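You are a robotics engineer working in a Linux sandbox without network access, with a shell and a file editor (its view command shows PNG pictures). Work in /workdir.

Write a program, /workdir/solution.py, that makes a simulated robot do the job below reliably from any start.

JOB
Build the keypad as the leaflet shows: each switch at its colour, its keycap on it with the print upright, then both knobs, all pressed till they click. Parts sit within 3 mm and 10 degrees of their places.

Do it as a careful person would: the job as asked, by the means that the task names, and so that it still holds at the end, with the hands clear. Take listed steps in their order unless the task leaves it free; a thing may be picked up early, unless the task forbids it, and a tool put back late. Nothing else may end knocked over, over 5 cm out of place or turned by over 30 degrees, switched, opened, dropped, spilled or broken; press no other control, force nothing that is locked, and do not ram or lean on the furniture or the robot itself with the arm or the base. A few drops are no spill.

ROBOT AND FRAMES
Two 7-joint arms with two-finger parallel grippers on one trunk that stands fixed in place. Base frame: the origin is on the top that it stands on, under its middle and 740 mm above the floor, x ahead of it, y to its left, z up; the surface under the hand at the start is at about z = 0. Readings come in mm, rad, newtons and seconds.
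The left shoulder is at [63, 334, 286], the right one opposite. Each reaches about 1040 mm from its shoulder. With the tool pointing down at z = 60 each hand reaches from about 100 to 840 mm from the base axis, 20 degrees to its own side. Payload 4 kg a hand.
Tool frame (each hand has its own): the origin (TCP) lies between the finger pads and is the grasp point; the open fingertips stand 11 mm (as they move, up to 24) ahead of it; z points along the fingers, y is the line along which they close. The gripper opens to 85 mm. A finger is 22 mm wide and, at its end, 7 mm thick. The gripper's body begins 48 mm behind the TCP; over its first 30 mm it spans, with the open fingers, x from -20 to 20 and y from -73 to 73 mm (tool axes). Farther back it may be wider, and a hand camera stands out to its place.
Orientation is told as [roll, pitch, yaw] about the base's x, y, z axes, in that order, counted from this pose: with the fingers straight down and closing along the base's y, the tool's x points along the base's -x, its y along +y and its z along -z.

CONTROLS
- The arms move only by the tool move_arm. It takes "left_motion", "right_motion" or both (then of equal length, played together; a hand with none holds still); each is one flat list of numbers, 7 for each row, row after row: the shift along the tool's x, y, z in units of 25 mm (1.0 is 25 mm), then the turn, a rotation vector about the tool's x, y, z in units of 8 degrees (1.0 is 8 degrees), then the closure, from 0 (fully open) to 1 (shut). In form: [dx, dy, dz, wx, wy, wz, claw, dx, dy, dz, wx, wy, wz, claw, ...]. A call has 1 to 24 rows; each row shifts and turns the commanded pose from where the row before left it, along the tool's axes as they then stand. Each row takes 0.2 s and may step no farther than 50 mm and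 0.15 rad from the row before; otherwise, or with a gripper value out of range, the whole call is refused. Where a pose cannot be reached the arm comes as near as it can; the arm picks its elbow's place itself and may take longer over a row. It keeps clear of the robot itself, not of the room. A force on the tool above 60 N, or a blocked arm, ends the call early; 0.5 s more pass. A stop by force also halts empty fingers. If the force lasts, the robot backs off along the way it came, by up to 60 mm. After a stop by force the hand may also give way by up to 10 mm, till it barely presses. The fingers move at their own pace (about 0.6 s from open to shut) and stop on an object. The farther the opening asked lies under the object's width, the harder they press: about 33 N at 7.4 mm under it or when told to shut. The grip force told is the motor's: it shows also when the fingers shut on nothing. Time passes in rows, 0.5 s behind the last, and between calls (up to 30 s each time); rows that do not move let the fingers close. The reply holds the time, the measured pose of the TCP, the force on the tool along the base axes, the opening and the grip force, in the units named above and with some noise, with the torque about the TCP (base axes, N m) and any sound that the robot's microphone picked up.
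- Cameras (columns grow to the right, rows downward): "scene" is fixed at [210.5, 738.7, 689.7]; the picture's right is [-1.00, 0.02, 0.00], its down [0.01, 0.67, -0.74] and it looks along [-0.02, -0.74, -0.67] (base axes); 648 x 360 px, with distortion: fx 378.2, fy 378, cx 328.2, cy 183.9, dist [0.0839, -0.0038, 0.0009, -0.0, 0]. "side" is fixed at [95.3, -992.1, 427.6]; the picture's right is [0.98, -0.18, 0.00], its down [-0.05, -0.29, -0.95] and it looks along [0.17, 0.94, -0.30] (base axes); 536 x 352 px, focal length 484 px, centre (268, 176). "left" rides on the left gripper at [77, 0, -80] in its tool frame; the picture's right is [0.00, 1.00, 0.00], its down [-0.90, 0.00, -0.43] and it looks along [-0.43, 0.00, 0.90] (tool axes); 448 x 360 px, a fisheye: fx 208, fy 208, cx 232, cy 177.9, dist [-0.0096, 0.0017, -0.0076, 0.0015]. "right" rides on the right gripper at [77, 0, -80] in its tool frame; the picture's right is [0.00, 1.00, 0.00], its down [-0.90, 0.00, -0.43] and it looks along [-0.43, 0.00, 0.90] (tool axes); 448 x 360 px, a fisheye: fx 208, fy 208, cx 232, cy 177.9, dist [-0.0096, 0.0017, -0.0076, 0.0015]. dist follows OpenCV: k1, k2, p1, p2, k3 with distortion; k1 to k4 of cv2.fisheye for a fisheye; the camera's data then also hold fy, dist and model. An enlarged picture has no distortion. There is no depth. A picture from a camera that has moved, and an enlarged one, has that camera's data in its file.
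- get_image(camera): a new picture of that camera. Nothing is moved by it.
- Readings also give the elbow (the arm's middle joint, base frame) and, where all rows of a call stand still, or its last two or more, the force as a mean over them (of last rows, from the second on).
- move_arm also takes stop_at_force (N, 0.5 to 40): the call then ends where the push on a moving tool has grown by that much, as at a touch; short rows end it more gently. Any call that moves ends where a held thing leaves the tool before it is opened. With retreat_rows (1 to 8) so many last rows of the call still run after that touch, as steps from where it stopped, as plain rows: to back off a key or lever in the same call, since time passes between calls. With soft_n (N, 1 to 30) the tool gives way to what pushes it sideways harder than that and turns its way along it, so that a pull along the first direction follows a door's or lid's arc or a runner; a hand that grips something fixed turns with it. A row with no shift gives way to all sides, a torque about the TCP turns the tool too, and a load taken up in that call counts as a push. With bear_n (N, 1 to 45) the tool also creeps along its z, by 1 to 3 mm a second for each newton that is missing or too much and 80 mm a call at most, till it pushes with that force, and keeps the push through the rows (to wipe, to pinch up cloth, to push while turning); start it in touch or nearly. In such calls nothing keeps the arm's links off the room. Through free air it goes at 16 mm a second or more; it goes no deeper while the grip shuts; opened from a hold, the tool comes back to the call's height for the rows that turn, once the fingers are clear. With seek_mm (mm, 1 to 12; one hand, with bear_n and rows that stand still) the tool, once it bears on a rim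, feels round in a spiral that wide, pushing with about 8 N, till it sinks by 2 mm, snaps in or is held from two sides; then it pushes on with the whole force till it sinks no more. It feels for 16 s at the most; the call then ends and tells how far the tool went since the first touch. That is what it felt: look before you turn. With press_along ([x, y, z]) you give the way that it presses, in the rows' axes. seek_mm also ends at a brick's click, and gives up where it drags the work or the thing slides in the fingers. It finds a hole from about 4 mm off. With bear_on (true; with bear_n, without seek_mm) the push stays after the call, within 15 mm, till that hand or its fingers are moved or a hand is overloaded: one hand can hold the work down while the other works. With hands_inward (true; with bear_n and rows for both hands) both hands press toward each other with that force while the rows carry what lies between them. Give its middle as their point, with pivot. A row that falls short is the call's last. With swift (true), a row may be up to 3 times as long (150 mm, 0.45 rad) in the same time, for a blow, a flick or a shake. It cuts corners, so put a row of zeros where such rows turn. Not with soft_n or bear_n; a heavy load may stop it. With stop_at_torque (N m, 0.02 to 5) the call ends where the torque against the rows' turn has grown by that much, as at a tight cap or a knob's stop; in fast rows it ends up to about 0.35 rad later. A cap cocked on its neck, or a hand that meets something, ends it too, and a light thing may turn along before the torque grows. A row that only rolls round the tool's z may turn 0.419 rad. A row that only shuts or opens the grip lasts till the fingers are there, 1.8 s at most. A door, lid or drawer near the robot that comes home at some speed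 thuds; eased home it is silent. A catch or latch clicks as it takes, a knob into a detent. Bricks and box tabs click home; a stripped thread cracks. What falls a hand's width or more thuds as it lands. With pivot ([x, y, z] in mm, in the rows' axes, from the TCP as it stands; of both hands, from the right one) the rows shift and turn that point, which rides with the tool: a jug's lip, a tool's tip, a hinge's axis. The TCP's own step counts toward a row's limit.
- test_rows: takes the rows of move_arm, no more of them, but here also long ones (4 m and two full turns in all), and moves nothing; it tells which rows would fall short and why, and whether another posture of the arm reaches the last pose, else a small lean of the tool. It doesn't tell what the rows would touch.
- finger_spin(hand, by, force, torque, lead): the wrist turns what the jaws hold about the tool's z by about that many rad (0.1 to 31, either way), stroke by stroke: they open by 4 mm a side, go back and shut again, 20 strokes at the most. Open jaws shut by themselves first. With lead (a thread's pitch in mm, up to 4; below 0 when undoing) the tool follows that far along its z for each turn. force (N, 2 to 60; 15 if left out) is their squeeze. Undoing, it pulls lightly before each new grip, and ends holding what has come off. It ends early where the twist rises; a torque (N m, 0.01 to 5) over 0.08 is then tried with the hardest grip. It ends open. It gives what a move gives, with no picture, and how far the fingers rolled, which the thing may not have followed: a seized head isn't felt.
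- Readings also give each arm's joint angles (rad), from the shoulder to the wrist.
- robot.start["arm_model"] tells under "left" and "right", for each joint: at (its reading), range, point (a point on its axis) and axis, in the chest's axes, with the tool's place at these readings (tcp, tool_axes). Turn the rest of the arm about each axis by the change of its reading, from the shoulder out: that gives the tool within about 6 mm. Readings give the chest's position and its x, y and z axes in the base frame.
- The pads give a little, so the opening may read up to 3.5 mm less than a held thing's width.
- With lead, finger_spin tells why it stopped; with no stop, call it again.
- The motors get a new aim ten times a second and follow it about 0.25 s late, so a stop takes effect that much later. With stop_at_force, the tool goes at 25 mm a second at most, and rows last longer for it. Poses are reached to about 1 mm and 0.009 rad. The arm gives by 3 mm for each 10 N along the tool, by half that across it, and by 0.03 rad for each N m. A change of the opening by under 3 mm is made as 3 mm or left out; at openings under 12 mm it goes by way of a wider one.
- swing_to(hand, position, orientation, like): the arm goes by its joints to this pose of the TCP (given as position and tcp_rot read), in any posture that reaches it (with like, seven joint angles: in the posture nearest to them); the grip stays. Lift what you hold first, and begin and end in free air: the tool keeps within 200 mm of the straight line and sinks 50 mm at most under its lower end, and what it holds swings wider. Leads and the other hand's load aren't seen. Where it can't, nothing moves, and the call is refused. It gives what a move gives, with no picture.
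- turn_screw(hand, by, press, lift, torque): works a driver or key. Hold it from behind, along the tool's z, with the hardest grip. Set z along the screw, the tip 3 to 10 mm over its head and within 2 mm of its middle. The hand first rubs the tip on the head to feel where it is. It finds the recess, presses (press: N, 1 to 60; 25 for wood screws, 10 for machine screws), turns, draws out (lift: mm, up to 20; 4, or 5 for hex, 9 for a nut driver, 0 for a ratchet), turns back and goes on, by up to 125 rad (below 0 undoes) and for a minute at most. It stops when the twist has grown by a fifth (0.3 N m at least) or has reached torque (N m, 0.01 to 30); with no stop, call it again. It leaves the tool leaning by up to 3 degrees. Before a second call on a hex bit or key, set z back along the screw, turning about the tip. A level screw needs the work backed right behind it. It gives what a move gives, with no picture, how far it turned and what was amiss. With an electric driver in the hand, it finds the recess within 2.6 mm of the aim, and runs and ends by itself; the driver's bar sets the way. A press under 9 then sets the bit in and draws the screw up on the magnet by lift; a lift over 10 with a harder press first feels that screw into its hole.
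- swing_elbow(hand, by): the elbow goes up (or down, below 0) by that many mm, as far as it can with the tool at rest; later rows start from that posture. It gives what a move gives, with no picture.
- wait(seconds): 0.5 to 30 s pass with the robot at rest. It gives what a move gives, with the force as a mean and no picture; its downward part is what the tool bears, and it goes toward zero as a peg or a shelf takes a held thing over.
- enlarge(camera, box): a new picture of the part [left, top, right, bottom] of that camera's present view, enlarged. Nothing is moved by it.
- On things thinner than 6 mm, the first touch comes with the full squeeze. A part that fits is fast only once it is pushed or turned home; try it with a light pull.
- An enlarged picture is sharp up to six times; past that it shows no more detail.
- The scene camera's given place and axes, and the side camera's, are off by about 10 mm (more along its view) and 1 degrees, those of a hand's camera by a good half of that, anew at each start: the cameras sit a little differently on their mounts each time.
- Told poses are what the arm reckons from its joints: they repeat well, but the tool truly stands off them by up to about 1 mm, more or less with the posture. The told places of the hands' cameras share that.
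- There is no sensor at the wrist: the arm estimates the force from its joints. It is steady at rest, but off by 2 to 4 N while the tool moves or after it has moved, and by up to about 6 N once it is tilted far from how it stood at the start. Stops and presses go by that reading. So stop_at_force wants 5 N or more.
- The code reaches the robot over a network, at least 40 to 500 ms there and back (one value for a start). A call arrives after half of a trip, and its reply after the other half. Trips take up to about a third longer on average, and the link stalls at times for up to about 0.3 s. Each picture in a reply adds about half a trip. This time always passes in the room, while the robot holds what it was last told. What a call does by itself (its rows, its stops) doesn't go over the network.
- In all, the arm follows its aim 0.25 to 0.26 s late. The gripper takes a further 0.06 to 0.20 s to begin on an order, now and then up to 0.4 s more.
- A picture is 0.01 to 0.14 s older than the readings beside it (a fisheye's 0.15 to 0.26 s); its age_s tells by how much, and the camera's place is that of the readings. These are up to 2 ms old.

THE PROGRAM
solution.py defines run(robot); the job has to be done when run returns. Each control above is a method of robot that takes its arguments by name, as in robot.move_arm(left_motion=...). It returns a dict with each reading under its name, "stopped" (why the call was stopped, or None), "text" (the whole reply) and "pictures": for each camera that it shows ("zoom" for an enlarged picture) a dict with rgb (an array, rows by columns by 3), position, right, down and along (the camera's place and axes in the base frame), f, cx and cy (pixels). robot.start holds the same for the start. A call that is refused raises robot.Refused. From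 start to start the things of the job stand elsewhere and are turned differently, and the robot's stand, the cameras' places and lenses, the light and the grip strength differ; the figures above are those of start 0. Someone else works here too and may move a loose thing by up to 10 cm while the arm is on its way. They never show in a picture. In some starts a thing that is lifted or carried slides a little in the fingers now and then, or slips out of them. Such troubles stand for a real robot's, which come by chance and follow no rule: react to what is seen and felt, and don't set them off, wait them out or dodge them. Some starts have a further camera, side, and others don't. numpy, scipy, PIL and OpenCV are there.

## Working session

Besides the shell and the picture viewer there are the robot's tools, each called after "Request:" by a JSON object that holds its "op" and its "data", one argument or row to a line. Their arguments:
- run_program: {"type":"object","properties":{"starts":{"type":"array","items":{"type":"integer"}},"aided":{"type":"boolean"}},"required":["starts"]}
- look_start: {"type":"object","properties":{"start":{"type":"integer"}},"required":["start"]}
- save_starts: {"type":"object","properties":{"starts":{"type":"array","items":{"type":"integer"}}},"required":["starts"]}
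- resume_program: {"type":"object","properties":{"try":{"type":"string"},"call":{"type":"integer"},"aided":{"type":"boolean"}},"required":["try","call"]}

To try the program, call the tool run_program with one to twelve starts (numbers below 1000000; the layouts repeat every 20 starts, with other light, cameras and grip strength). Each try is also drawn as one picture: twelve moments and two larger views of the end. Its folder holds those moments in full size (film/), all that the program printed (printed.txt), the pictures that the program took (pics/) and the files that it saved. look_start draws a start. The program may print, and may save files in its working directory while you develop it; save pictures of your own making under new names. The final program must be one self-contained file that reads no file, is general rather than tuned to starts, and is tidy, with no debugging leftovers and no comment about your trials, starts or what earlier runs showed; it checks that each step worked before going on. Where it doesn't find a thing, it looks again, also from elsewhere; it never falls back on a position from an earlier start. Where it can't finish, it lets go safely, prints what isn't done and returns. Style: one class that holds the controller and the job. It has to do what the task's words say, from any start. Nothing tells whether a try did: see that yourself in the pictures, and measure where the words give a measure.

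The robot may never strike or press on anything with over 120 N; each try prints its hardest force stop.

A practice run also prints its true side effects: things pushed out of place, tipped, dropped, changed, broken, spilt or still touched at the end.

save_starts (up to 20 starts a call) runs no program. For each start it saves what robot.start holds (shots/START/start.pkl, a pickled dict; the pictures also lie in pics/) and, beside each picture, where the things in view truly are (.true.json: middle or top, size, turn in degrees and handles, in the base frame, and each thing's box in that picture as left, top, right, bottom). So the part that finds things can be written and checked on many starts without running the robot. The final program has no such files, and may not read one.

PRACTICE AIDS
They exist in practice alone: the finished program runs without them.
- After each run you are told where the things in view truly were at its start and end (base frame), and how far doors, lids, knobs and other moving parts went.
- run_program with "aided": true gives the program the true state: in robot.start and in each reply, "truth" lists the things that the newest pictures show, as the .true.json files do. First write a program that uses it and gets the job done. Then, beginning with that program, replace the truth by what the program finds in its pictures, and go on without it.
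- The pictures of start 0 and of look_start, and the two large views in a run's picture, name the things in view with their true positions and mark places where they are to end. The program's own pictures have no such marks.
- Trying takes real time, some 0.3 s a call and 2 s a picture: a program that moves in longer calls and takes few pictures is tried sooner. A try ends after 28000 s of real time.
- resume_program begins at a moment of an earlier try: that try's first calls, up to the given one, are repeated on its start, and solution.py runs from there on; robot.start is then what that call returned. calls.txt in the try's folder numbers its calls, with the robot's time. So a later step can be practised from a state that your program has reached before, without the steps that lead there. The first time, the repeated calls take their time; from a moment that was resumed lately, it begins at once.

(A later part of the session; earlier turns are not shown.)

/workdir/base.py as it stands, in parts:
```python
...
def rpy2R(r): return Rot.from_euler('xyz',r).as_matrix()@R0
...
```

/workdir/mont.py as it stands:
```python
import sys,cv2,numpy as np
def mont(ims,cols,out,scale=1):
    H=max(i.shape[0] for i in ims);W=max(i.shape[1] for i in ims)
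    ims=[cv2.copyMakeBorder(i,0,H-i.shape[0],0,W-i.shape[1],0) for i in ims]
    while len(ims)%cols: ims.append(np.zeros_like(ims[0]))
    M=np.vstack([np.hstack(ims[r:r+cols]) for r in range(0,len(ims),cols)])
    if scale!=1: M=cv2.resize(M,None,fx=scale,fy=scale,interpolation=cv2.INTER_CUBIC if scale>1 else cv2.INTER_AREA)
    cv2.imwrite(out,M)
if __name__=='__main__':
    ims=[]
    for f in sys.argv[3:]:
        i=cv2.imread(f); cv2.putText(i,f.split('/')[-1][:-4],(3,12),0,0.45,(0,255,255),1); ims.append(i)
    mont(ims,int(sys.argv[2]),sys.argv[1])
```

View /workdir/v/b.png

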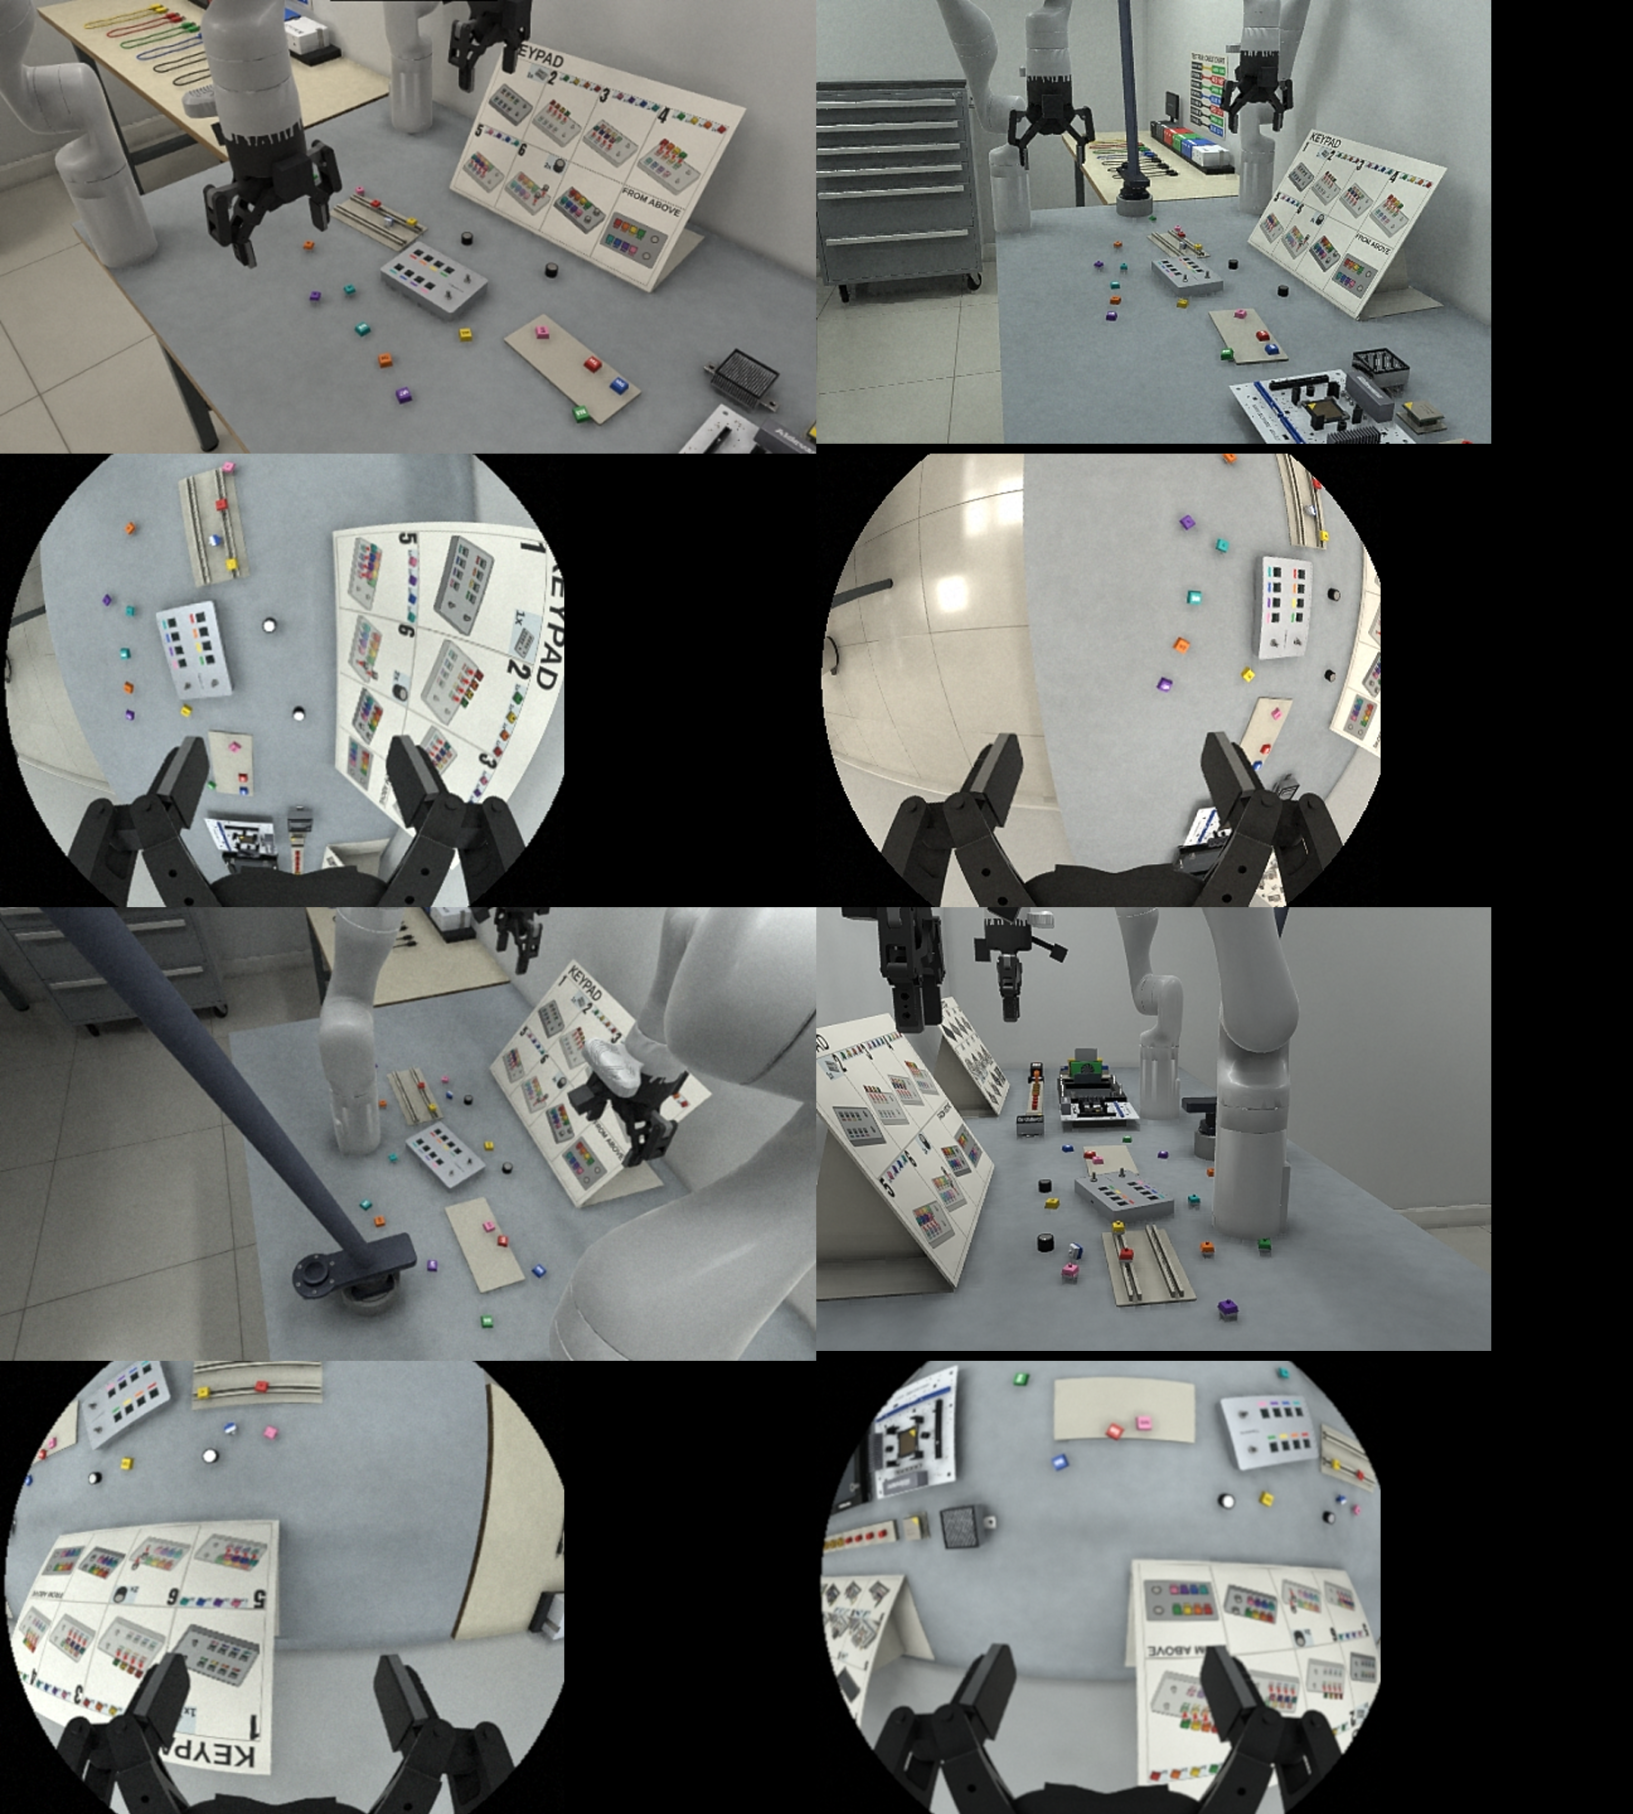

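```bash
cd /workdir; mkdir -p src; cat > src/a_geom.py <<'E'
def turn(vector):
    return Rotation.from_rotvec(vector).as_matrix()


def about(axis, degrees):
    return turn(np.eye(3)["xyz".index(axis)] * np.radians(degrees))


def pose(rotation=np.eye(3), position=(0, 0, 0)):
    frame = np.eye(4)
    frame[:3, :3], frame[:3, 3] = rotation, position
    return frame


def shift(x=0.0, y=0.0, z=0.0):
    return pose(position=(x, y, z))


def apply(frame, points):
    return np.asarray(points, float) @ frame[:3, :3].T + frame[:3, 3]


def unit(vectors):
    vectors = np.asarray(vectors, float)
    return vectors / (norm(vectors, axis=-1, keepdims=True) + 1e-12)


def angle(a, b):
    """Degrees between two directions."""
    return np.degrees(np.arccos(np.clip((unit(a) * unit(b)).sum(-1), -1, 1)))


def twist(a, b):
    """Degrees between the orientations of two frames."""
    return np.degrees(np.arccos(np.clip((np.trace(a[:3, :3].T @ b[:3, :3]) - 1) / 2, -1, 1)))


def gap(a, b):
    return norm(a[:3, 3] - b[:3, 3])


def square(half_x, half_y, z, at=(0, 0)):
    return [(at[0] + sx * half_x, at[1] + sy * half_y, z) for sx, sy in ((1, 1), (-1, 1), (-1, -1), (1, -1))]


def circle(radius, z, at=(0, 0), sides=32):
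    angles = np.arange(sides) * 2 * np.pi / sides
    return [(at[0] + radius * np.cos(a), at[1] + radius * np.sin(a), z) for a in angles]


def rounded(half_x, half_y, radius, z, steps=4):
    corners = []
    for quarter, (x, y, _) in enumerate(square(half_x - radius, half_y - radius, z)):
        for a in (quarter + np.linspace(0, 1, steps)) * np.pi / 2:
            corners.append((x + radius * np.cos(a), y + radius * np.sin(a), z))
    return corners


def solid(*rings):
    """The convex body round some points: its corners, face planes and edges."""
    points = np.vstack(rings).astype(float)
    hull = ConvexHull(points)
    edges = []
    for i, (face, neighbours) in enumerate(zip(hull.simplices, hull.neighbors)):
        for k, j in enumerate(neighbours):
            first, second = hull.equations[i, :3], hull.equations[j, :3]
            if j > i and first @ second < 0.9999:
                edges.append((*points[np.delete(face, k)], first, second))
    return Record(corners=points[hull.vertices], planes=np.unique(hull.equations.round(6), axis=0), edges=edges)


def shape(solids, outlines=(), spacing=1.0):
    """A model to fit: points along its edges, each with its direction and the normals on either side."""
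    edges = [edge for body in solids for edge in body.edges]
    for outline in outlines:
        outline = np.array(outline, float)
        edges += [(a, b, UP, UP) for a, b in zip(outline, np.roll(outline, -1, 0))]
    marks = []
    for a, b, first, second in edges:
        count = max(1, round(norm(b - a) / spacing))
        marks += [(a + (b - a) * (k + 0.5) / count, unit(b - a), first, second) for k in range(count)]
    corners = np.vstack([body.corners for body in solids]) if solids else np.zeros((0, 3))
    return Record(solids=solids, marks=np.array(marks), corners=corners)


def planes_at(frame, solids):
    return [body.planes @ inv(frame) for body in solids]


def hidden(points, eye, planes, slack=0.12):
    """Which sight lines from the eye to the points pass through a convex body."""
    start = points @ planes[:, :3].T + planes[:, 3] + slack
    rate = planes[:, :3] @ eye + planes[:, 3] + slack - start
    crossing = -start / np.where(abs(rate) < 1e-9, 1e-9, rate)
    enter = np.where(rate <= -1e-9, crossing, 0).max(-1)
    leave = np.where(rate > -1e-9, crossing, 1).min(-1)
    return np.maximum(enter, 0) < np.minimum(leave, 1)
E
cat > src/c_fit.py <<'E'
def project(view, points):
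    """Pixels and depths of base-frame points."""
    local = apply(inv(view.camera), points)
    depth = np.maximum(local[..., 2], 1e-3)
    return local[..., :2] / depth[..., None] * view.f + view.centre, depth


def sight(view, pixels):
    pixels = (np.asarray(pixels, float) - view.centre) / view.f
    return unit(np.concatenate([pixels, np.ones_like(pixels[..., :1])], -1) @ view.camera[:3, :3].T)


def at_height(eye, rays, z):
    return eye + rays * (z - eye[2]) / rays[..., 2:]


def sample(image, pixels):
    pixels = np.asarray(pixels, np.float32)
    return cv2.remap(image, pixels[..., 0], pixels[..., 1], cv2.INTER_LINEAR, borderMode=cv2.BORDER_REPLICATE)


def visible_marks(view, model, frame, screens=()):
    """The model's edge points that show in a view, with their pixels and the directions across their edges."""
    marks = model.marks
    eye = apply(inv(frame), view.camera[:3, 3])
    towards = unit(eye - marks[:, 0])
    first, second = (towards * marks[:, 2]).sum(1), (towards * marks[:, 3]).sum(1)
    bend = (marks[:, 2] * marks[:, 3]).sum(1)
    marks = marks[(np.maximum(first, second) > 0.03) & ((first * second < 0) | (bend < 0.6) | (bend > 0.9999))]
    for body in model.solids:
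        marks = marks[~hidden(marks[:, 0], eye, body.planes)]
    for planes in [*view.screens, *screens]:
        marks = marks[~hidden(marks[:, 0], eye, planes @ frame, slack=-0.5)]
    pixels, depth = project(view, apply(frame, marks[:, 0]))
    along = unit(project(view, apply(frame, marks[:, 0] + 0.1 * marks[:, 1]))[0] - pixels)
    inside = (depth > 20) & (pixels > 4).all(1) & (pixels < np.array(view.light.shape[1::-1]) - 5).all(1)
    return marks[inside, 0], pixels[inside], along[inside, ::-1] * [1, -1], depth[inside]


def find_edges(view, pixels, across, reach):
    """How far across each point the picture's edge lies (pixels), and how strong it is."""
    steps = np.arange(-np.ceil(reach) - 1.25, np.ceil(reach) + 1.3, 0.5)
    line = pixels[:, None] + steps[:, None] * across[:, None]
    along = across[:, None, ::-1] * [1.5, -1.5]
    profile = sum(sample(view.light, line + k * along) for k in (-1, 0, 1)) / 3
    slope = norm(profile[:, 3:] - profile[:, :-3], axis=2)
    steps = (steps[3:] + steps[:-3]) / 2
    peaks = (slope[:, 1:-1] >= slope[:, 2:]) & (slope[:, 1:-1] >= slope[:, :-2])
    best = (np.sqrt(slope[:, 1:-1]) * peaks * np.exp(-0.5 * (steps[1:-1] / reach) ** 2)).argmax(1) + 1
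    rows = np.arange(len(pixels))
    before, peak, after = (slope[rows, best + k] for k in (-1, 0, 1))
    fraction = np.clip(0.5 * (before - after) / np.minimum(before - 2 * peak + after, -1e-6), -1, 1)
    strength = peak * peaks[rows, best - 1] / (profile.mean((1, 2)) + 0.08)
    return steps[best] + 0.5 * fraction, strength


def fit_pose(views, model, frame, reaches, spread=(3, 3, 3, 15, 15, 15), screens=()):
    """Moves a model till its edges lie on the pictures' edges.

    reaches are the search widths in mm, round by round; spread is the doubt about the first guess in mm and
    degrees along the model's axes. Returns the pose and the share of the model's edges that were found.
    """
    guess, share = frame, 0.0
    doubt = np.r_[spread[:3], np.radians(spread[3:])]
    for reach in reaches:
        found = []
        for view in views:
            points, pixels, across, depth = visible_marks(view, model, frame, screens)
            if len(points) > 5:
                grain = np.median(depth) / view.f
                offset, strength = find_edges(view, pixels, across, max(reach / grain, 1.5))
                weight = np.clip(strength / 0.15, 0, 1) ** 2
                found.append((view, points, across, (pixels * across).sum(1) + offset, weight, grain))
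        if not found:
            return frame, 0.0
        for _ in range(3):
            change = inv(guess) @ frame
            normal = np.diag(doubt ** -2)
            pull = -np.r_[change[:3, 3], Rotation.from_matrix(change[:3, :3]).as_rotvec()] / doubt ** 2
            agree = []
            for view, points, across, line, weight, grain in found:
                relative = inv(view.camera) @ frame
                local = apply(relative, points)
                flat = local[:, :2] / local[:, 2:]
                miss = (((flat * view.f + view.centre) * across).sum(1) - line) * grain
                rate = np.c_[across, -(across * flat).sum(1)] * (view.f * grain / local[:, 2:]) @ relative[:3, :3]
                rate = np.c_[rate, np.cross(points, rate)]
                noise = 0.08 + 0.4 * grain
                trust = weight / (1 + (miss / max(noise, reach / 4)) ** 2) / (2 * noise) ** 2
                normal += rate.T @ (rate * trust[:, None])
                pull -= rate.T @ (trust * miss)
                agree.append(np.sqrt(weight) * np.exp(-0.5 * (miss / (1.5 * noise)) ** 2))
            step = np.linalg.solve(normal, pull)
            frame = frame @ pose(turn(step[3:]), step[:3])
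        share = float(np.concatenate(agree).mean())
    return frame, share


def find_mount(views, pads):
    """The true place of a hand camera on its tool, from pictures of the finger pads."""
    views = [Record(**{**vars(view), "camera": MOUNT, "screens": ()}) for view in views]
    grid = np.stack(np.meshgrid(*[np.arange(-14, 14.1, 1.0)] * 3), -1).reshape(-1, 3)
    score = np.zeros(len(grid))
    for view in views:
        points, _, across, _ = visible_marks(view, pads, np.eye(4))
        soft = cv2.GaussianBlur(view.light.mean(2), (0, 0), 2.5)
        slope = np.dstack([cv2.Sobel(soft, cv2.CV_32F, *order) / (soft + 0.1) for order in ((1, 0), (0, 1))])
        seen = sample(slope, project(view, points[::2] + grid[:, None])[0])
        score += np.minimum(abs((seen * across[::2]).sum(2)), 0.5).sum(1)
    frame, share = fit_pose(views, pads, shift(*grid[score.argmax()]), (1.5, 1, 0.7, 0.5, 0.4, 0.3),
                            (5, 5, 5, 0.8, 0.8, 0.8))
    return inv(frame) @ MOUNT, share
E
cat > src/head.py <<'E'
from itertools import combinations, product
from types import SimpleNamespace as Record

import cv2
import numpy as np
from numpy.linalg import inv, norm
from scipy.spatial import ConvexHull, cKDTree
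from scipy.spatial.transform import Rotation

UP = np.array([0.0, 0.0, 1.0])
E
cat > dv.py <<'E'
import pickle,glob,sys
exec(open('src/head.py').read()); exec(open('src/a_geom.py').read()); exec(open('src/c_fit.py').read())
from base import rpy2R
from mont import mont
MOUNT=pose(about('y',-25.5)@about('z',90),(77,0,-80.3))
def tip(w): return np.interp(w,[0,16,28,40,60,85],[24.3,24.3,23.7,22.5,19.0,10.9])
def pads(w):
    t=tip(w); out=[]
    prof=[(x,t-11+y) for x,y,_ in rounded(11,11,4.7,0,5)[:10]]+[(-11,t-37.5),(11,t-37.5)]
    for sg in (-1,1):
        for a,b in ((0,6.6),):
            out.append(solid([(x,sg*(w/2+d),z) for x,z in prof for d in (a,b)]))
    return out
def mkview(p,mount,tool=None):
    h=p.get('hand','left')
    if tool is None:
        tool=pose(rpy2R(p['last'][h+'_tcp_rot']),p['last'][h+'_position']) if 'last' in p else pose(Rotation.from_matrix(np.array([p['right'],p['down'],p['along']]).T).as_matrix(),p['position'])@inv(MOUNT)
    return Record(camera=tool@mount,tool=tool,f=p['f'],centre=np.array([p['cx'],p['cy']]),rgb=p['rgb'],light=cv2.GaussianBlur((p['rgb'].astype(np.float32)/255)**1.6,(0,0),0.7),screens=())
def ld(f): return pickle.load(open(f,'rb'))
def draw(v,model,T,im=None,col=(0,255,0),screens=()):
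    im=v.rgb[:,:,::-1].copy() if im is None else im
    for u in visible_marks(v,model,T,screens)[1]: cv2.circle(im,tuple((u*16).astype(int)),12,col,-1,cv2.LINE_AA,4)
    return im
def p6(T): return np.r_[T[:3,3],np.degrees(Rotation.from_matrix(T[:3,:3]).as_rotvec())].round(2)
E
cat > g3.py <<'E'
from dv import *
import time
np.set_printoptions(suppress=True)
print(MOUNT.round(3))
for D in ('runs/005_start4','runs/005_start19'):
    M=ld(D+'/mount.pk')
    for w in (85,60,40):
        P=[ld(f'{D}/left_f{w}_{sg}.pkl') for sg in(-1,1)]
        t=time.time(); m,sh=find_mount([mkview(p,MOUNT) for p in P],shape(pads(P[0]['last']['left_grip_width'])))
        print(D,w,round(sh,2),p6(shift(z=-24)@m@inv(M)@shift(z=24)),time.time()-t)
for w in (40,24):
    m,sh=find_mount([mkview(ld(f'runs/004_start0/f{w}.pkl'),MOUNT)],shape(pads(w))); print(sh,p6(inv(MOUNT)@m))
    if w==40: pickle.dump(m,open('runs/003_start0/mount.pk','wb'))
E
python3 g3.py
```

```text
[[  0.     -0.903  -0.431  77.   ]
 [  1.      0.      0.      0.   ]
 [  0.     -0.431   0.903 -80.3  ]
 [  0.      0.      0.      1.   ]]
runs/005_start4 85 0.7 [-0.08 -0.09 -0.2   0.04  0.1  -0.06] 0.49195361137390137
runs/005_start4 60 0.56 [-0.92  0.31  1.17  0.37  0.71  0.19] 0.3132050037384033
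runs/005_start4 40 0.84 [-0.1  -0.09 -0.14  0.02  0.21 -0.08] 0.3189833164215088
runs/005_start19 85 0.73 [-0.03 -0.09  0.07  0.01  0.17  0.01] 0.3226351737976074
runs/005_start19 60 0.84 [ 0.24 -0.06 -0.35  0.03 -0.   -0.02] 0.31018781661987305
runs/005_start19 40 0.85 [ 0.43 -0.04 -0.62  0.05 -0.02  0.04] 0.33112287521362305
0.8837612927209444 [ 1.63  5.7   2.13 -0.19 -0.22  0.66]
0.8610076801117018 [ 1.64  5.71  1.96 -0.17 -0.23  0.65]
```

```bash
cd /workdir; cat > g4.py <<'E'
from dv import *
from scipy.optimize import least_squares
np.set_printoptions(suppress=True,linewidth=200)
M=ld('runs/003_start0/mount.pk')
def V(n): return mkview(ld(f'runs/003_start0/{n}.pkl'),M)
def sw(g):
    zp,b0,z1,b1,z2,fl,z3,u0,u1,z4,fr,z5,sl,st,pr=g
    sq=lambda h,z:square(h,h,z)
    k=(u0-u1)/(z4-z3)
    return [solid(sq(fl,z2),sq(fl,z3)),
      solid(sq(u0,z3),sq(u1+k*fr*.8,z4-fr*.8),sq(u1-fr*.2,z4-fr*.25),sq(u1-fr*.8,z4)),
      solid(square(sl,st,z4),square(sl,st,z5)),solid(square(st,sl,z4),square(st,sl,z5)),
      solid(sq(b0,zp),sq(b1,z1),sq(b1,z2)),solid(circle(pr,0,sides=16),circle(pr,zp,sides=16))]
def cap(g): return [solid(square(g[0],g[0],0),square(g[1],g[1],g[2]))]
def refine(build,g,items,fixed,outl=lambda g:(),rounds=(1.0,.7,.5,.4,.3,.3)):
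    g=np.array(g,float); free=[i for i in range(len(g)) if i not in fixed]
    for reach in rounds:
        m=shape(build(g),outl(g),0.5)
        for it in items: it[1],it[2]=fit_pose([it[0]],m,it[1],(reach,reach*.7),(1,1,1,2,2,2))
        # derivative of marks wrt params by nearest mark
        tree=[]
        J=[]
        def res(gg,Ts,obs):
            mm=shape(build(gg),outl(gg),0.5)
            return mm
        obs=[]
        for v,T,_ in items:
            pts,px,ac,dep=visible_marks(v,m,T); gr=np.median(dep)/v.f
            off,s=find_edges(v,px,ac,reach/gr); obs.append((pts,px,ac,off*gr,np.clip(s/.15,0,1),gr))
        cols=[]
        for i in free:
            gg=g.copy(); gg[i]+=1e-3; mm=shape(build(gg),outl(gg),0.5); tr=cKDTree(mm.marks[:,0])
            cols.append(np.concatenate([((project(v,apply(T,mm.marks[tr.query(o[0])[1],0]))[0]-o[1])*o[2]).sum(1)*o[5]/1e-3 for (v,T,_),o in zip(items,obs)]))
        for k in range(len(items)):
            for j in range(6):
                d=np.zeros(6); d[j]=1e-3
                cols.append(np.concatenate([((project(v,apply(T@pose(turn(d[3:]/10),d[:3]),o[0]))[0]-o[1])*o[2]).sum(1)*o[5]/1e-3*(kk==k) for kk,((v,T,_),o) in enumerate(zip(items,obs))]))
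        A=np.array(cols).T; A[abs(A)>5]=0; b=np.concatenate([o[3] for o in obs]); w0=np.concatenate([o[4] for o in obs]); x=np.zeros(A.shape[1])
        for _ in range(8):
            w=w0**2/(1+((A@x-b)/max(.07,reach/5))**2); x=np.linalg.solve(A.T@(A*w[:,None])+np.eye(len(x))*.3,A.T@(w*b))
        g[free]+=x[:len(free)]
        for k,it in enumerate(items): d=x[len(free)+6*k:][:6]; it[1]=it[1]@pose(turn(d[3:]/10),d[:3])
    print(g.round(2),[round(i[2],2) for i in items])
    for it in items: print(p6(it[1]))
    return g,shape(build(g),outl(g),0.4)
def init(v,m,T):
    best=max((fit_pose([v],m,shift(dx,dy)@T,(2,1.5,1,.6,.4),(3,3,1.5,2,2,2)) for dx in(-1.5,0,1.5) for dy in (-1.5,0,1.5)),key=lambda a:a[1]); return [v,*best]
if __name__=='__main__':
    g=[3.3,5.9,4.7,6.95,8.3,7.8,9.3,7.2,6.3,14.9,.8,18.5,2.05,.6,2]
    m=shape(sw(g))
    items=[init(V(n),m,pose(about('z',-67),(297,121,0))) for n in('ys0','ys1','ys2')]
    items+=[init(V(n),m,pose(about('z',-5)@about('x',-104),(409,281,12))@shift(z=-9)) for n in('rs0','rs1','rs2')]
    g,m=refine(sw,g,items,[4,5]); ims=[draw(v,m,T) for v,T,_ in items]
    g=[9,7.5,10]; m=shape(cap(g))
    items=[init(V(n),m,pose(about('z',-84),(287,-114,6))) for n in('yc0','yc1','yc2')]
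    g,m=refine(cap,g,items,[0]); ims+=[draw(v,m,T) for v,T,_ in items]
    mont(ims,3,'v/b.png')
E
python3 g4.py
```

```text
[ 3.37  5.88  4.93  6.92  8.3   7.8   9.37  7.82  6.31 14.72  0.87 18.45  1.98  0.54  1.94] [0.9, 0.9, 0.89, 0.84, 0.84, 0.84]
[297.18 121.74   0.49   0.42  -0.45 -66.76]
[296.24 120.14   0.99  -0.44   0.27 -66.85]
[296.62 120.96   1.19  -0.5    0.27 -66.89]
[ 408.54  271.32   15.11 -103.73    4.83   -3.71]
[ 408.37  271.27   14.54 -103.78    4.65   -3.75]
[ 409.01  270.54   15.26 -103.59    4.74   -3.79]
[9.   7.39 9.3 ] [0.91, 0.94, 0.95]
[ 287.64 -114.11    6.06    0.25   -0.26  -84.02]
[ 285.99 -115.13    7.4     0.59   -0.36  -83.96]
[ 287.02 -113.66    6.89    0.05   -0.53  -84.08]
```

View /workdir/v/b.png

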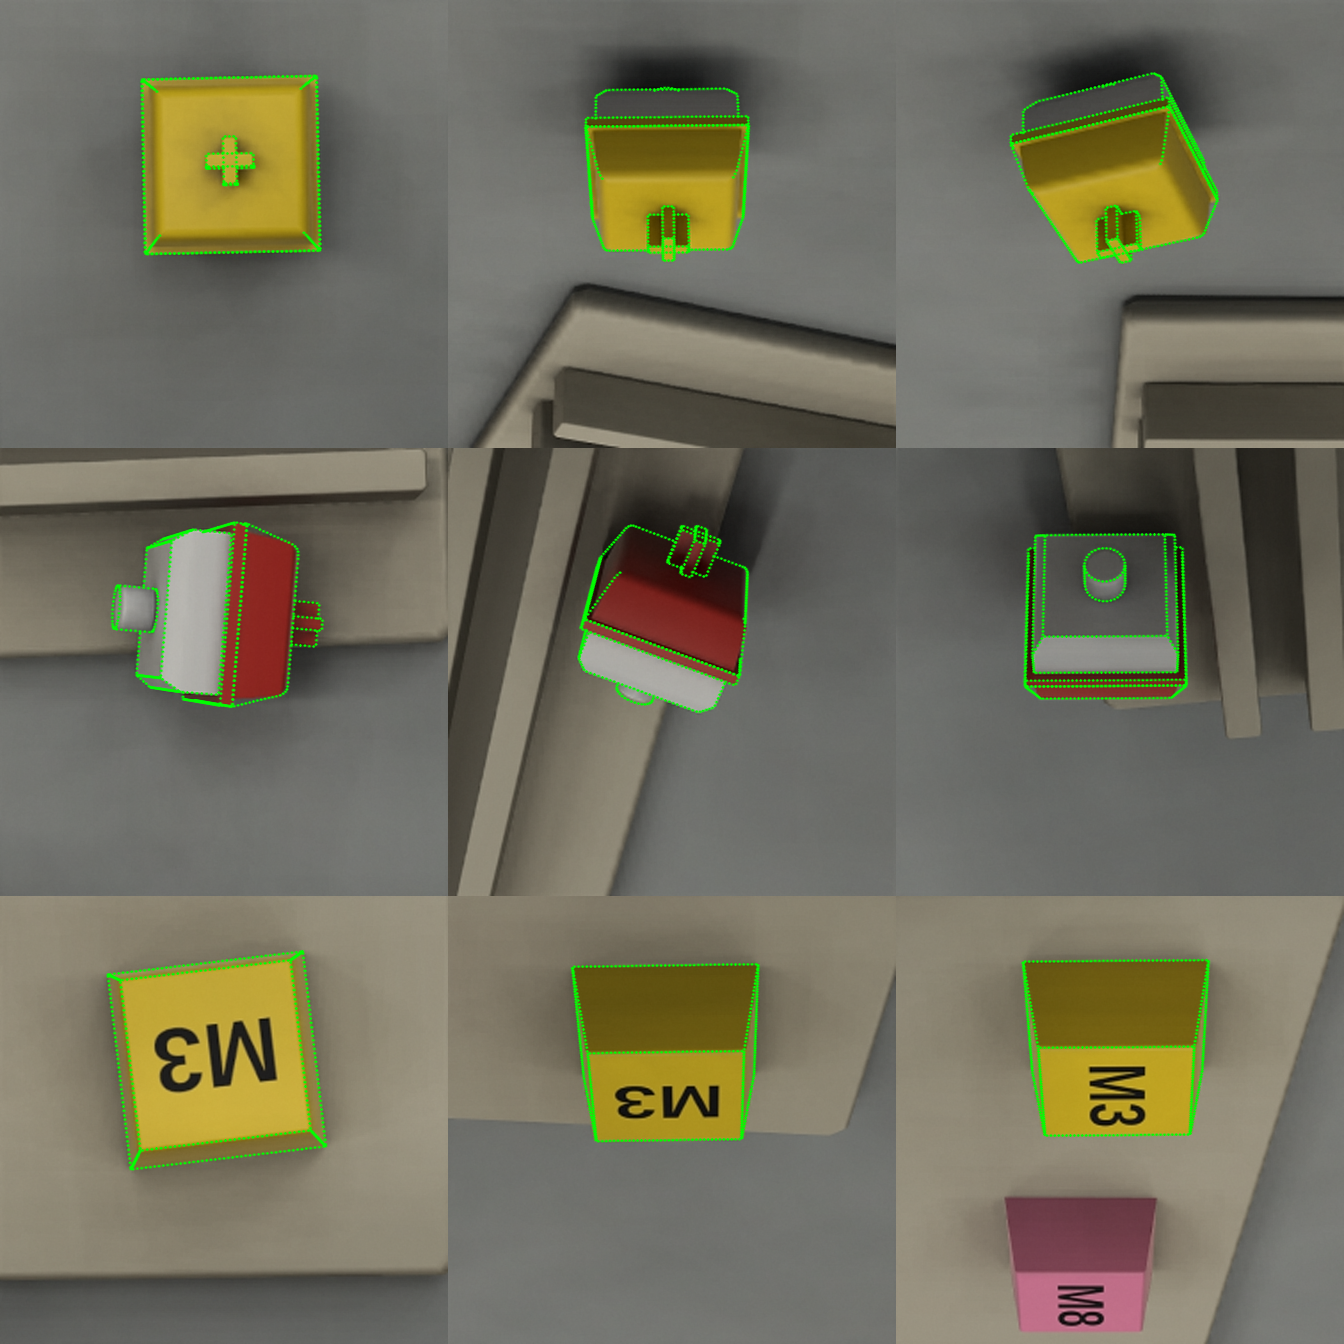

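```bash
cd /workdir
cat > src/b_model.py <<'E'
def tip_reach(opening):
    """How far the fingertips stand ahead of the TCP."""
    return np.interp(opening, [16, 28, 40, 60, 85], [24.3, 23.7, 22.5, 19.0, 10.9])


def pad_solids(opening):
    tip = tip_reach(opening)
    profile = [(x, tip - 11 + y) for x, y, _ in rounded(11, 11, 4.7, 0, 5)[:10]] + [(-11, tip - 37.5), (11, tip - 37.5)]
    return [solid([(x, side * (opening / 2 + y), z) for x, z in profile for y in layer])
            for side in (-1, 1) for layer in ((0, 1.4), (1.4, 6.6))]


def frustum(*levels):
    return solid(*[square(half, half, z) for half, z in levels])


def barrel(*levels, at=(0, 0)):
    return solid(*[circle(radius, z, at) for radius, z in levels])


MOUNT = pose(about("y", -25.5) @ about("z", 90), (77, 0, -80.3))
DOWN = np.diag([-1.0, 1.0, -1.0])
COLOURS = ("red", "orange", "yellow", "green", "teal", "blue", "purple", "pink")
PLATE = 22.0
HOLES = dict(zip(COLOURS, [(x, y) for y in (24, -24) for x in (-54, -32, -10, 12)]))
BARS = {colour: (x, y - 13.75) for colour, (x, y) in HOLES.items()}
SHAFTS = ((50, 24), (50, -24))

SWITCH = shape([frustum((7.8, 8.3), (7.8, 9.35)),
                frustum((7.45, 8.8), (6.48, 14.0), (6.15, 14.5), (5.6, 14.72)),
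                solid(square(2, 0.55, 14), square(2, 0.55, 18.45)),
                solid(square(0.55, 2, 14), square(0.55, 2, 18.45)),
                frustum((5.9, 3.35), (6.93, 4.9), (6.93, 8.8)),
                barrel((1.95, 0), (1.95, 4))], spacing=0.8)
CAP = shape([frustum((9, 0), (7.4, 9.3))], spacing=0.8)
KNOB = shape([barrel((10, 0), (10, 15), (9, 16))], [circle(7.5, 16.01)], spacing=0.8)
FACE = shape([], [square(7.05, 7.05, PLATE, at) for at in HOLES.values()]
             + [square(7, 2.25, PLATE, at) for at in BARS.values()], spacing=2.5)
E
cat > exp_common.py <<'E'
import pickle
class Ex:
    def __init__(s,robot):
        s.robot=robot; s.state=robot.start; s.n=0
        s.aim={h:s.tool(h) for h in('left','right')}; s.opening={h:85. for h in s.aim}; s.mount={h:MOUNT for h in s.aim}
    def tool(s,h): return pose(Rotation.from_euler('xyz',s.state[h+'_tcp_rot']).as_matrix()@DOWN,s.state[h+'_position'])
    def send(s,h,frames,**k):
        for i in range(0,len(frames),24):
            rows=[];prev=s.aim[h]
            for f in frames[i:i+24]:
                d=inv(prev)@f; prev=f
                rows+=[*d[:3,3]/25,*np.degrees(Rotation.from_matrix(d[:3,:3]).as_rotvec())/8,1-s.opening[h]/85]
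            s.state=s.robot.move_arm(**{h+'_motion':[float(v) for v in rows]},**k)
            s.aim[h]=prev
            if s.state['stopped'] or (i+24>=len(frames) and (gap(prev,s.tool(h))>3 or twist(prev,s.tool(h))>2)):
                if not k: print('OFF',prev[:3,3],s.state[h+'_position'],s.state['stopped'])
                s.aim[h]=s.tool(h); break
    def line(s,h,goal,step=40,still=1):
        a=s.aim[h]; n=max(1,int(np.ceil(max(gap(a,goal)/step,twist(a,goal)/7.5))))
        rv=Rotation.from_matrix(a[:3,:3].T@goal[:3,:3]).as_rotvec()
        return [pose(a[:3,:3]@turn(rv*t),a[:3,3]*(1-t)+goal[:3,3]*t) for t in np.arange(1,n+1)/n]+[goal]*still
    def go(s,h,goal,step=40,still=1,**k): s.send(h,s.line(h,goal,step,still),**k)
    def grip(s,h,w): s.opening[h]=w; s.send(h,[s.aim[h]])
    def show(s,h,tag):
        L=s.state; extra=[l for l in L['text'].split('\n') if not l.startswith(('left_','right_','chest','time','left j','right j','truth'))]
        print(tag,L[h+'_position'],'aim',s.aim[h][:3,3].round(1),'F',L[h+'_force'],'w',L[h+'_grip_width'],L[h+'_grip_force'],[e[:110] for e in extra])
    def look(s,h,P,size,name=''):
        tool=s.tool(h); cam=tool@s.mount[h]; q=apply(inv(cam),P); th=np.arctan2(norm(q[:2]),q[2]); u=np.array([232,178])+208*th*unit(q[:2]); r=max(37,size/2*208/norm(q))
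        u=np.clip(u,r,[448-r,360-r])
        p=s.robot.enlarge(camera=h,box=[int(round(v)) for v in(*(u-r),*(u+r))])['pictures']['zoom']
        w=s.state[h+'_grip_width']
        v=Record(camera=cam,tool=tool,f=p['f'],centre=np.array([p['cx'],p['cy']]),rgb=p['rgb'],light=cv2.GaussianBlur((p['rgb'].astype(np.float32)/255)**1.6,(0,0),0.7),screens=planes_at(tool,pad_solids(w)),opening=w)
        s.n+=1; v.name='%03d_%s'%(s.n,name); cv2.imwrite(v.name+'.png',p['rgb'][:,:,::-1]); pickle.dump({**vars(v),'light':None},open(v.name+'.pkl','wb')); return v
    def draw(s,v,model,T,screens=()):
        im=cv2.imread(v.name+'.png')
        for u in visible_marks(v,model,T,screens)[1]: cv2.circle(im,tuple((u*16).astype(int)),10,(0,255,0),-1,cv2.LINE_AA,4)
        cv2.imwrite(v.name+'.png',im)
    def calib(s,h):
        T=s.tool(h); vs=[s.look(h,apply(T,[0,sg*45,-8]),65,'cal') for sg in(-1,1)]
        s.mount[h],sh=find_mount(vs,shape(pad_solids(vs[0].opening))); print('mount',p6(inv(MOUNT)@s.mount[h]),sh)
def p6(T): return np.r_[T[:3,3],np.degrees(Rotation.from_matrix(T[:3,:3]).as_rotvec())].round(2)
np.set_printoptions(suppress=True,linewidth=200)
def tdown(yaw,p,pitch=0): return pose(about('z',yaw)@about('y',pitch)@DOWN,p)
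def fitm(x,v,model,T,tag,reaches=(2,1.3,.8,.5,.3),spread=(2,2,2,4,4,4),screens=()):
    T,sh=fit_pose([v],model,T,reaches,spread,screens); x.draw(v,model,T,screens); print(' fit',tag,p6(T),round(sh,2)); return T
E
cat > exp1.py <<'E'
def run(robot):
    x=Ex(robot); h='left'; T={t['name']:t for t in robot.start['truth']}
    x.go('right',tdown(0,(350,-400,330)))
    x.go(h,tdown(0,(380,150,150))); x.calib(h); x.grip(h,26)
    c=T['keypad case']; case=pose(about('z',c['yaw']),c['centre'][:2]+[0])
    def pick(model,P,tipz,close):
        G=P@pose(DOWN,(0,0,tipz+24.3))
        x.go(h,shift(z=60)@G); x.go(h,shift(z=22)@G)
        P=fitm(x,x.look(h,apply(P,[0,0,9]),45,'pre'),model,P,'pre')
        yaw=np.degrees(np.arctan2(P[1,0],P[0,0])); G=tdown(yaw,apply(P,[0,0,tipz+24.3]))
        x.go(h,shift(z=10)@G); x.go(h,G,step=3,stop_at_force=8); x.show(h,'down'); x.grip(h,close); x.show(h,'grip')
        held=inv(x.tool(h))@P
        x.go(h,shift(z=50)@G); x.show(h,'lift')
        return held
    def hover(model,held,target,case,up,scr):
        x.go(h,shift(z=35)@target@inv(held))
        for u in (up+8,up):
            x.go(h,shift(z=u)@target@inv(held))
            P=fitm(x,x.look(h,apply(x.tool(h)@held,[0,0,9]),45,'held'),model,x.tool(h)@held,'held'); held=inv(x.tool(h))@P; print('   in hand',p6(pose(DOWN)@held))
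            s2=scr(case)+planes_at(P,model.solids)
            c2=fitm(x,x.look(h,apply(case,[-15,0,22]),120,'case'),FACE,case,'case',screens=s2); target=c2@inv(case)@target; case=c2
            print('   rel',p6(inv(target)@P))
        return held,target,case
    def push(held,target,extra,forces):
        for F in forces:
            x.go(h,shift(z=-extra)@target@inv(held),step=1,stop_at_force=F,still=0); x.show(h,'push%d'%F); print('   rel',p6(inv(target)@x.tool(h)@held))
            if 'click' in x.state['text']: break
    t=T['yellow key switch']; P=pose(about('z',t['yaw']-90),t['centre'][:2]+[0])
    held=pick(SWITCH,P,10.5,0)
    target=case@pose(about('z',180),(*HOLES['yellow'],PLATE-8.3))
    held,target,case=hover(SWITCH,held,target,case,11,lambda c:[])
    x.go(h,shift(z=9)@target@inv(held))
    push(held,target,12,(6,12,20,30,40))
    P=fitm(x,x.look(h,apply(target,[0,0,9]),45,'in'),SWITCH,target,'in'); print('   rel',p6(inv(target)@P))
    x.grip(h,24); x.show(h,'open'); x.go(h,shift(z=25)@x.aim[h])
    P=fitm(x,x.look(h,apply(target,[0,0,9]),45,'in'),SWITCH,target,'in'); print('   rel',p6(inv(target)@P))
    sw=inv(case)@target
    x.go(h,shift(z=30)@x.aim[h]); x.grip(h,28)
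    t=T['yellow keycap']; P=pose(about('z',t['yaw']+180),t['centre'][:2]+[0])
    held=pick(CAP,P,2.5,0)
    target=case@pose(about('z',180),(*HOLES['yellow'],PLATE+6))
    held,target,case=hover(CAP,held,target,case,7,lambda c:planes_at(c@sw,SWITCH.solids))
    x.go(h,shift(z=6)@target@inv(held))
    push(held,target,16,(6,12,20,30,40))
    x.grip(h,26); x.show(h,'open'); x.go(h,shift(z=25)@x.aim[h])
    P=fitm(x,x.look(h,apply(target,[0,0,5]),45,'in'),CAP,target,'in',(3,2,1.3,.8,.5,.3),(.5,.5,4,2,2,2)); print('   rel',p6(inv(target)@P))
    x.go(h,shift(z=40)@x.aim[h]); x.grip(h,85)
    for k,(yaw,pitch) in enumerate(((0,0),(-60,-20),(-30,10))):
        F=tdown(yaw,(0,0,0),pitch); F[:3,3]=apply(case,[50,0,25])-apply(F@x.mount[h],[0,0,170])
        x.go(h,F); v=x.look(h,apply(case,[0,0,22]),150,'case'); case=fitm(x,v,FACE,case,'case'); pickle.dump(case,open('case%d.pk'%k,'wb'))
        for a in SHAFTS: x.look(h,apply(case,[*a,29]),45,'shaft%d'%k)
    x.go(h,tdown(0,(400,80,130)))
    for k,(yaw,pitch) in enumerate(((0,0),(-50,-25),(-30,15))):
        F=tdown(yaw,(0,0,0),pitch); F[:3,3]=np.array([425,40,8])-apply(F@x.mount[h],[0,0,180])
        x.go(h,F); x.look(h,[425,40,8],90,'knob%d'%k)
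    x.go(h,tdown(0,(400,80,200)))
E
cat src/head.py src/a_geom.py src/b_model.py src/c_fit.py exp_common.py exp1.py > solution.py
```

```text
(no output)
```

Request:
{"op": "run_program", "data": {
  "starts": [4],
  "aided": true
}}

```text
start 4: the program ran to its end; ended at 94 s after 76 calls; force stops 0; side effects: none; picture: runs/006_start4/film.png
truly, at the start (base frame, mm): keypad case middle [284.0, 80.0, 18.0], turned -176.0 degrees; red key switch middle [436.0, 251.0, 9.0], turned 14.0 degrees; red keycap middle [321.0, -124.0, 11.0], turned -155.0 degrees; orange key switch middle [161.0, 129.0, 9.0], turned 25.0 degrees; orange keycap middle [278.0, -87.0, 11.0], turned 50.0 degrees; yellow key switch middle [390.0, 186.0, 9.0], turned 61.0 degrees; yellow keycap middle [413.0, -15.0, 5.0], turned 152.0 degrees; green key switch middle [280.0, 417.0, 9.0], turned 147.0 degrees; green keycap middle [172.0, -87.0, 5.0], turned -62.0 degrees; teal key switch middle [181.0, 224.0, 9.0], turned -101.0 degrees; teal keycap middle [167.0, -40.0, 5.0], turned -151.0 degrees; blue key switch middle [392.0, 254.0, 9.0], turned 102.0 degrees; blue keycap middle [469.0, -144.0, 5.0], turned -115.0 degrees; purple key switch middle [249.0, 301.0, 9.0], turned -98.0 degrees; purple keycap middle [215.0, -73.0, 5.0], turned 5.0 degrees; pink key switch middle [450.0, 376.0, 9.0], turned 15.0 degrees
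truly, at the end (base frame, mm): keypad case middle [282.0, 83.0, 18.0], turned -175.0 degrees; red key switch middle [436.0, 251.0, 9.0], turned 14.0 degrees; red keycap middle [321.0, -124.0, 11.0], turned -155.0 degrees; orange key switch middle [161.0, 129.0, 9.0], turned 25.0 degrees; orange keycap middle [278.0, -87.0, 11.0], turned 50.0 degrees; yellow key switch middle [294.0, 59.0, 23.0], turned 95.0 degrees; yellow keycap middle [300.0, 54.0, 34.0], turned -176.0 degrees; green key switch middle [280.0, 417.0, 9.0], turned 147.0 degrees; green keycap middle [172.0, -87.0, 5.0], turned -62.0 degrees; teal key switch middle [181.0, 224.0, 9.0], turned -101.0 degrees; teal keycap middle [167.0, -40.0, 5.0], turned -151.0 degrees; blue key switch middle [392.0, 254.0, 9.0], turned 102.0 degrees; blue keycap middle [469.0, -144.0, 5.0], turned -115.0 degrees; purple key switch middle [249.0, 301.0, 9.0], turned -98.0 degrees; purple keycap middle [215.0, -73.0, 5.0], turned 5.0 degrees; pink key switch middle [450.0, 376.0, 9.0], turned 15.0 degrees
6]
 fit pre [412.61 -14.71   1.67   0.23  -0.93 -28.4 ] 0.91
down [413.1, -14.3, 29.1] aim [412.2 -14.7  28.5] F [1.4, 0.1, 0.3] w 28.4 0.1 []
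grip [413.1, -14.3, 29.1] aim [412.2 -14.7  28.5] F [1.4, 0.2, 0.4] w 15.8 45.2 []
lift [413.4, -14.4, 78.8] aim [412.2 -14.7  78.5] F [0.4, -0.4, 0.3] w 15.8 44.7 []
 fit held [296.49  56.7   42.92   0.48   2.36   4.93] 0.86
   in hand [ -0.24  -0.04 -27.98   0.8    1.54   0.12]
 fit case [ 283.71   78.85    0.18   -0.09    0.12 -175.4 ] 1.0
   rel [ 0.92  0.95 14.78  0.49  2.29  0.32]
 fit held [293.99  56.56  40.26  -0.49  -2.7    4.9 ] 0.68
   in hand [ -2.75   1.06 -23.07   0.2   -1.18   0.09]
 fit case [ 283.78   78.76    0.51   -0.1     0.13 -175.4 ] 0.99
   rel [-1.65  1.11 11.79 -0.68 -2.74  0.3 ]
OFF [299.03608515  54.84591225  57.46621009] [297.9, 55.5, 62.4] None
push6 [299.0, 54.6, 62.9] aim [299.   54.6  62.9] F [1.2, -0.3, 2.1] w 15.8 44.3 ['stopped in row 5 (left hand): the force on the tool changed by as much as was asked; the commanded pose now li']
   rel [-0.17 -0.19 11.45  0.12  0.24  0.18]
push12 [299.7, 54.7, 63.0] aim [299.7  54.7  63. ] F [0.1, 0.3, 0.3] w 15.8 44.7 ['stopped in row 6 (left hand): the force on the tool changed by as much as was asked; the commanded pose now li']
   rel [ 0.75 -0.18 11.52  0.01 -0.27  0.07]
push20 [299.5, 52.7, 57.6] aim [299.5  52.7  57.6] F [1.8, -1.4, 1.4] w 15.8 44.5 ['heard: snap', 'stopped in row 16 (left hand): the force on the tool changed by as much as was asked; the commanded pose now l']
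   rel [ 0.39 -2.2   6.12 -0.05 -0.27  0.18]
push30 [300.4, 53.7, 57.7] aim [300.4  53.7  57.7] F [1.8, -1.6, 1.7] w 15.8 44.8 ['stopped in row 15 (left hand): the force on the tool changed by as much as was asked; the commanded pose now l']
   rel [ 1.33 -1.4   6.22 -0.4  -0.16 -0.1 ]
push40 [300.5, 54.2, 57.4] aim [300.5  54.2  57.4] F [0.1, -2.1, 1.6] w 15.8 44.4 ['stopped in row 20 (left hand): the force on the tool changed by as much as was asked; the commanded pose now l']
   rel [ 1.26 -0.73  5.96  0.01  0.36 -0.28]
open [299.4, 55.2, 56.8] aim [300.5  54.2  57.4] F [1.4, -0.4, -0.1] w 25.6 0.1 []
 fit in [295.02  53.86  29.33   1.42  -4.84   3.85] 0.47
   rel [-0.83 -1.68  0.87  1.14 -4.96 -0.75]
 fit case [ 282.43   78.13    0.04   -0.03    0.1  -174.91] 0.52
OFF [210.79599409  95.90811516  97.65915654] [214.6, 89.2, 99.6] None
 fit case [ 282.2    78.45    0.47   -0.13    0.2  -174.96] 0.53
 fit case [ 283.01   78.06    0.45   -0.04    0.24 -174.87] 0.51
```

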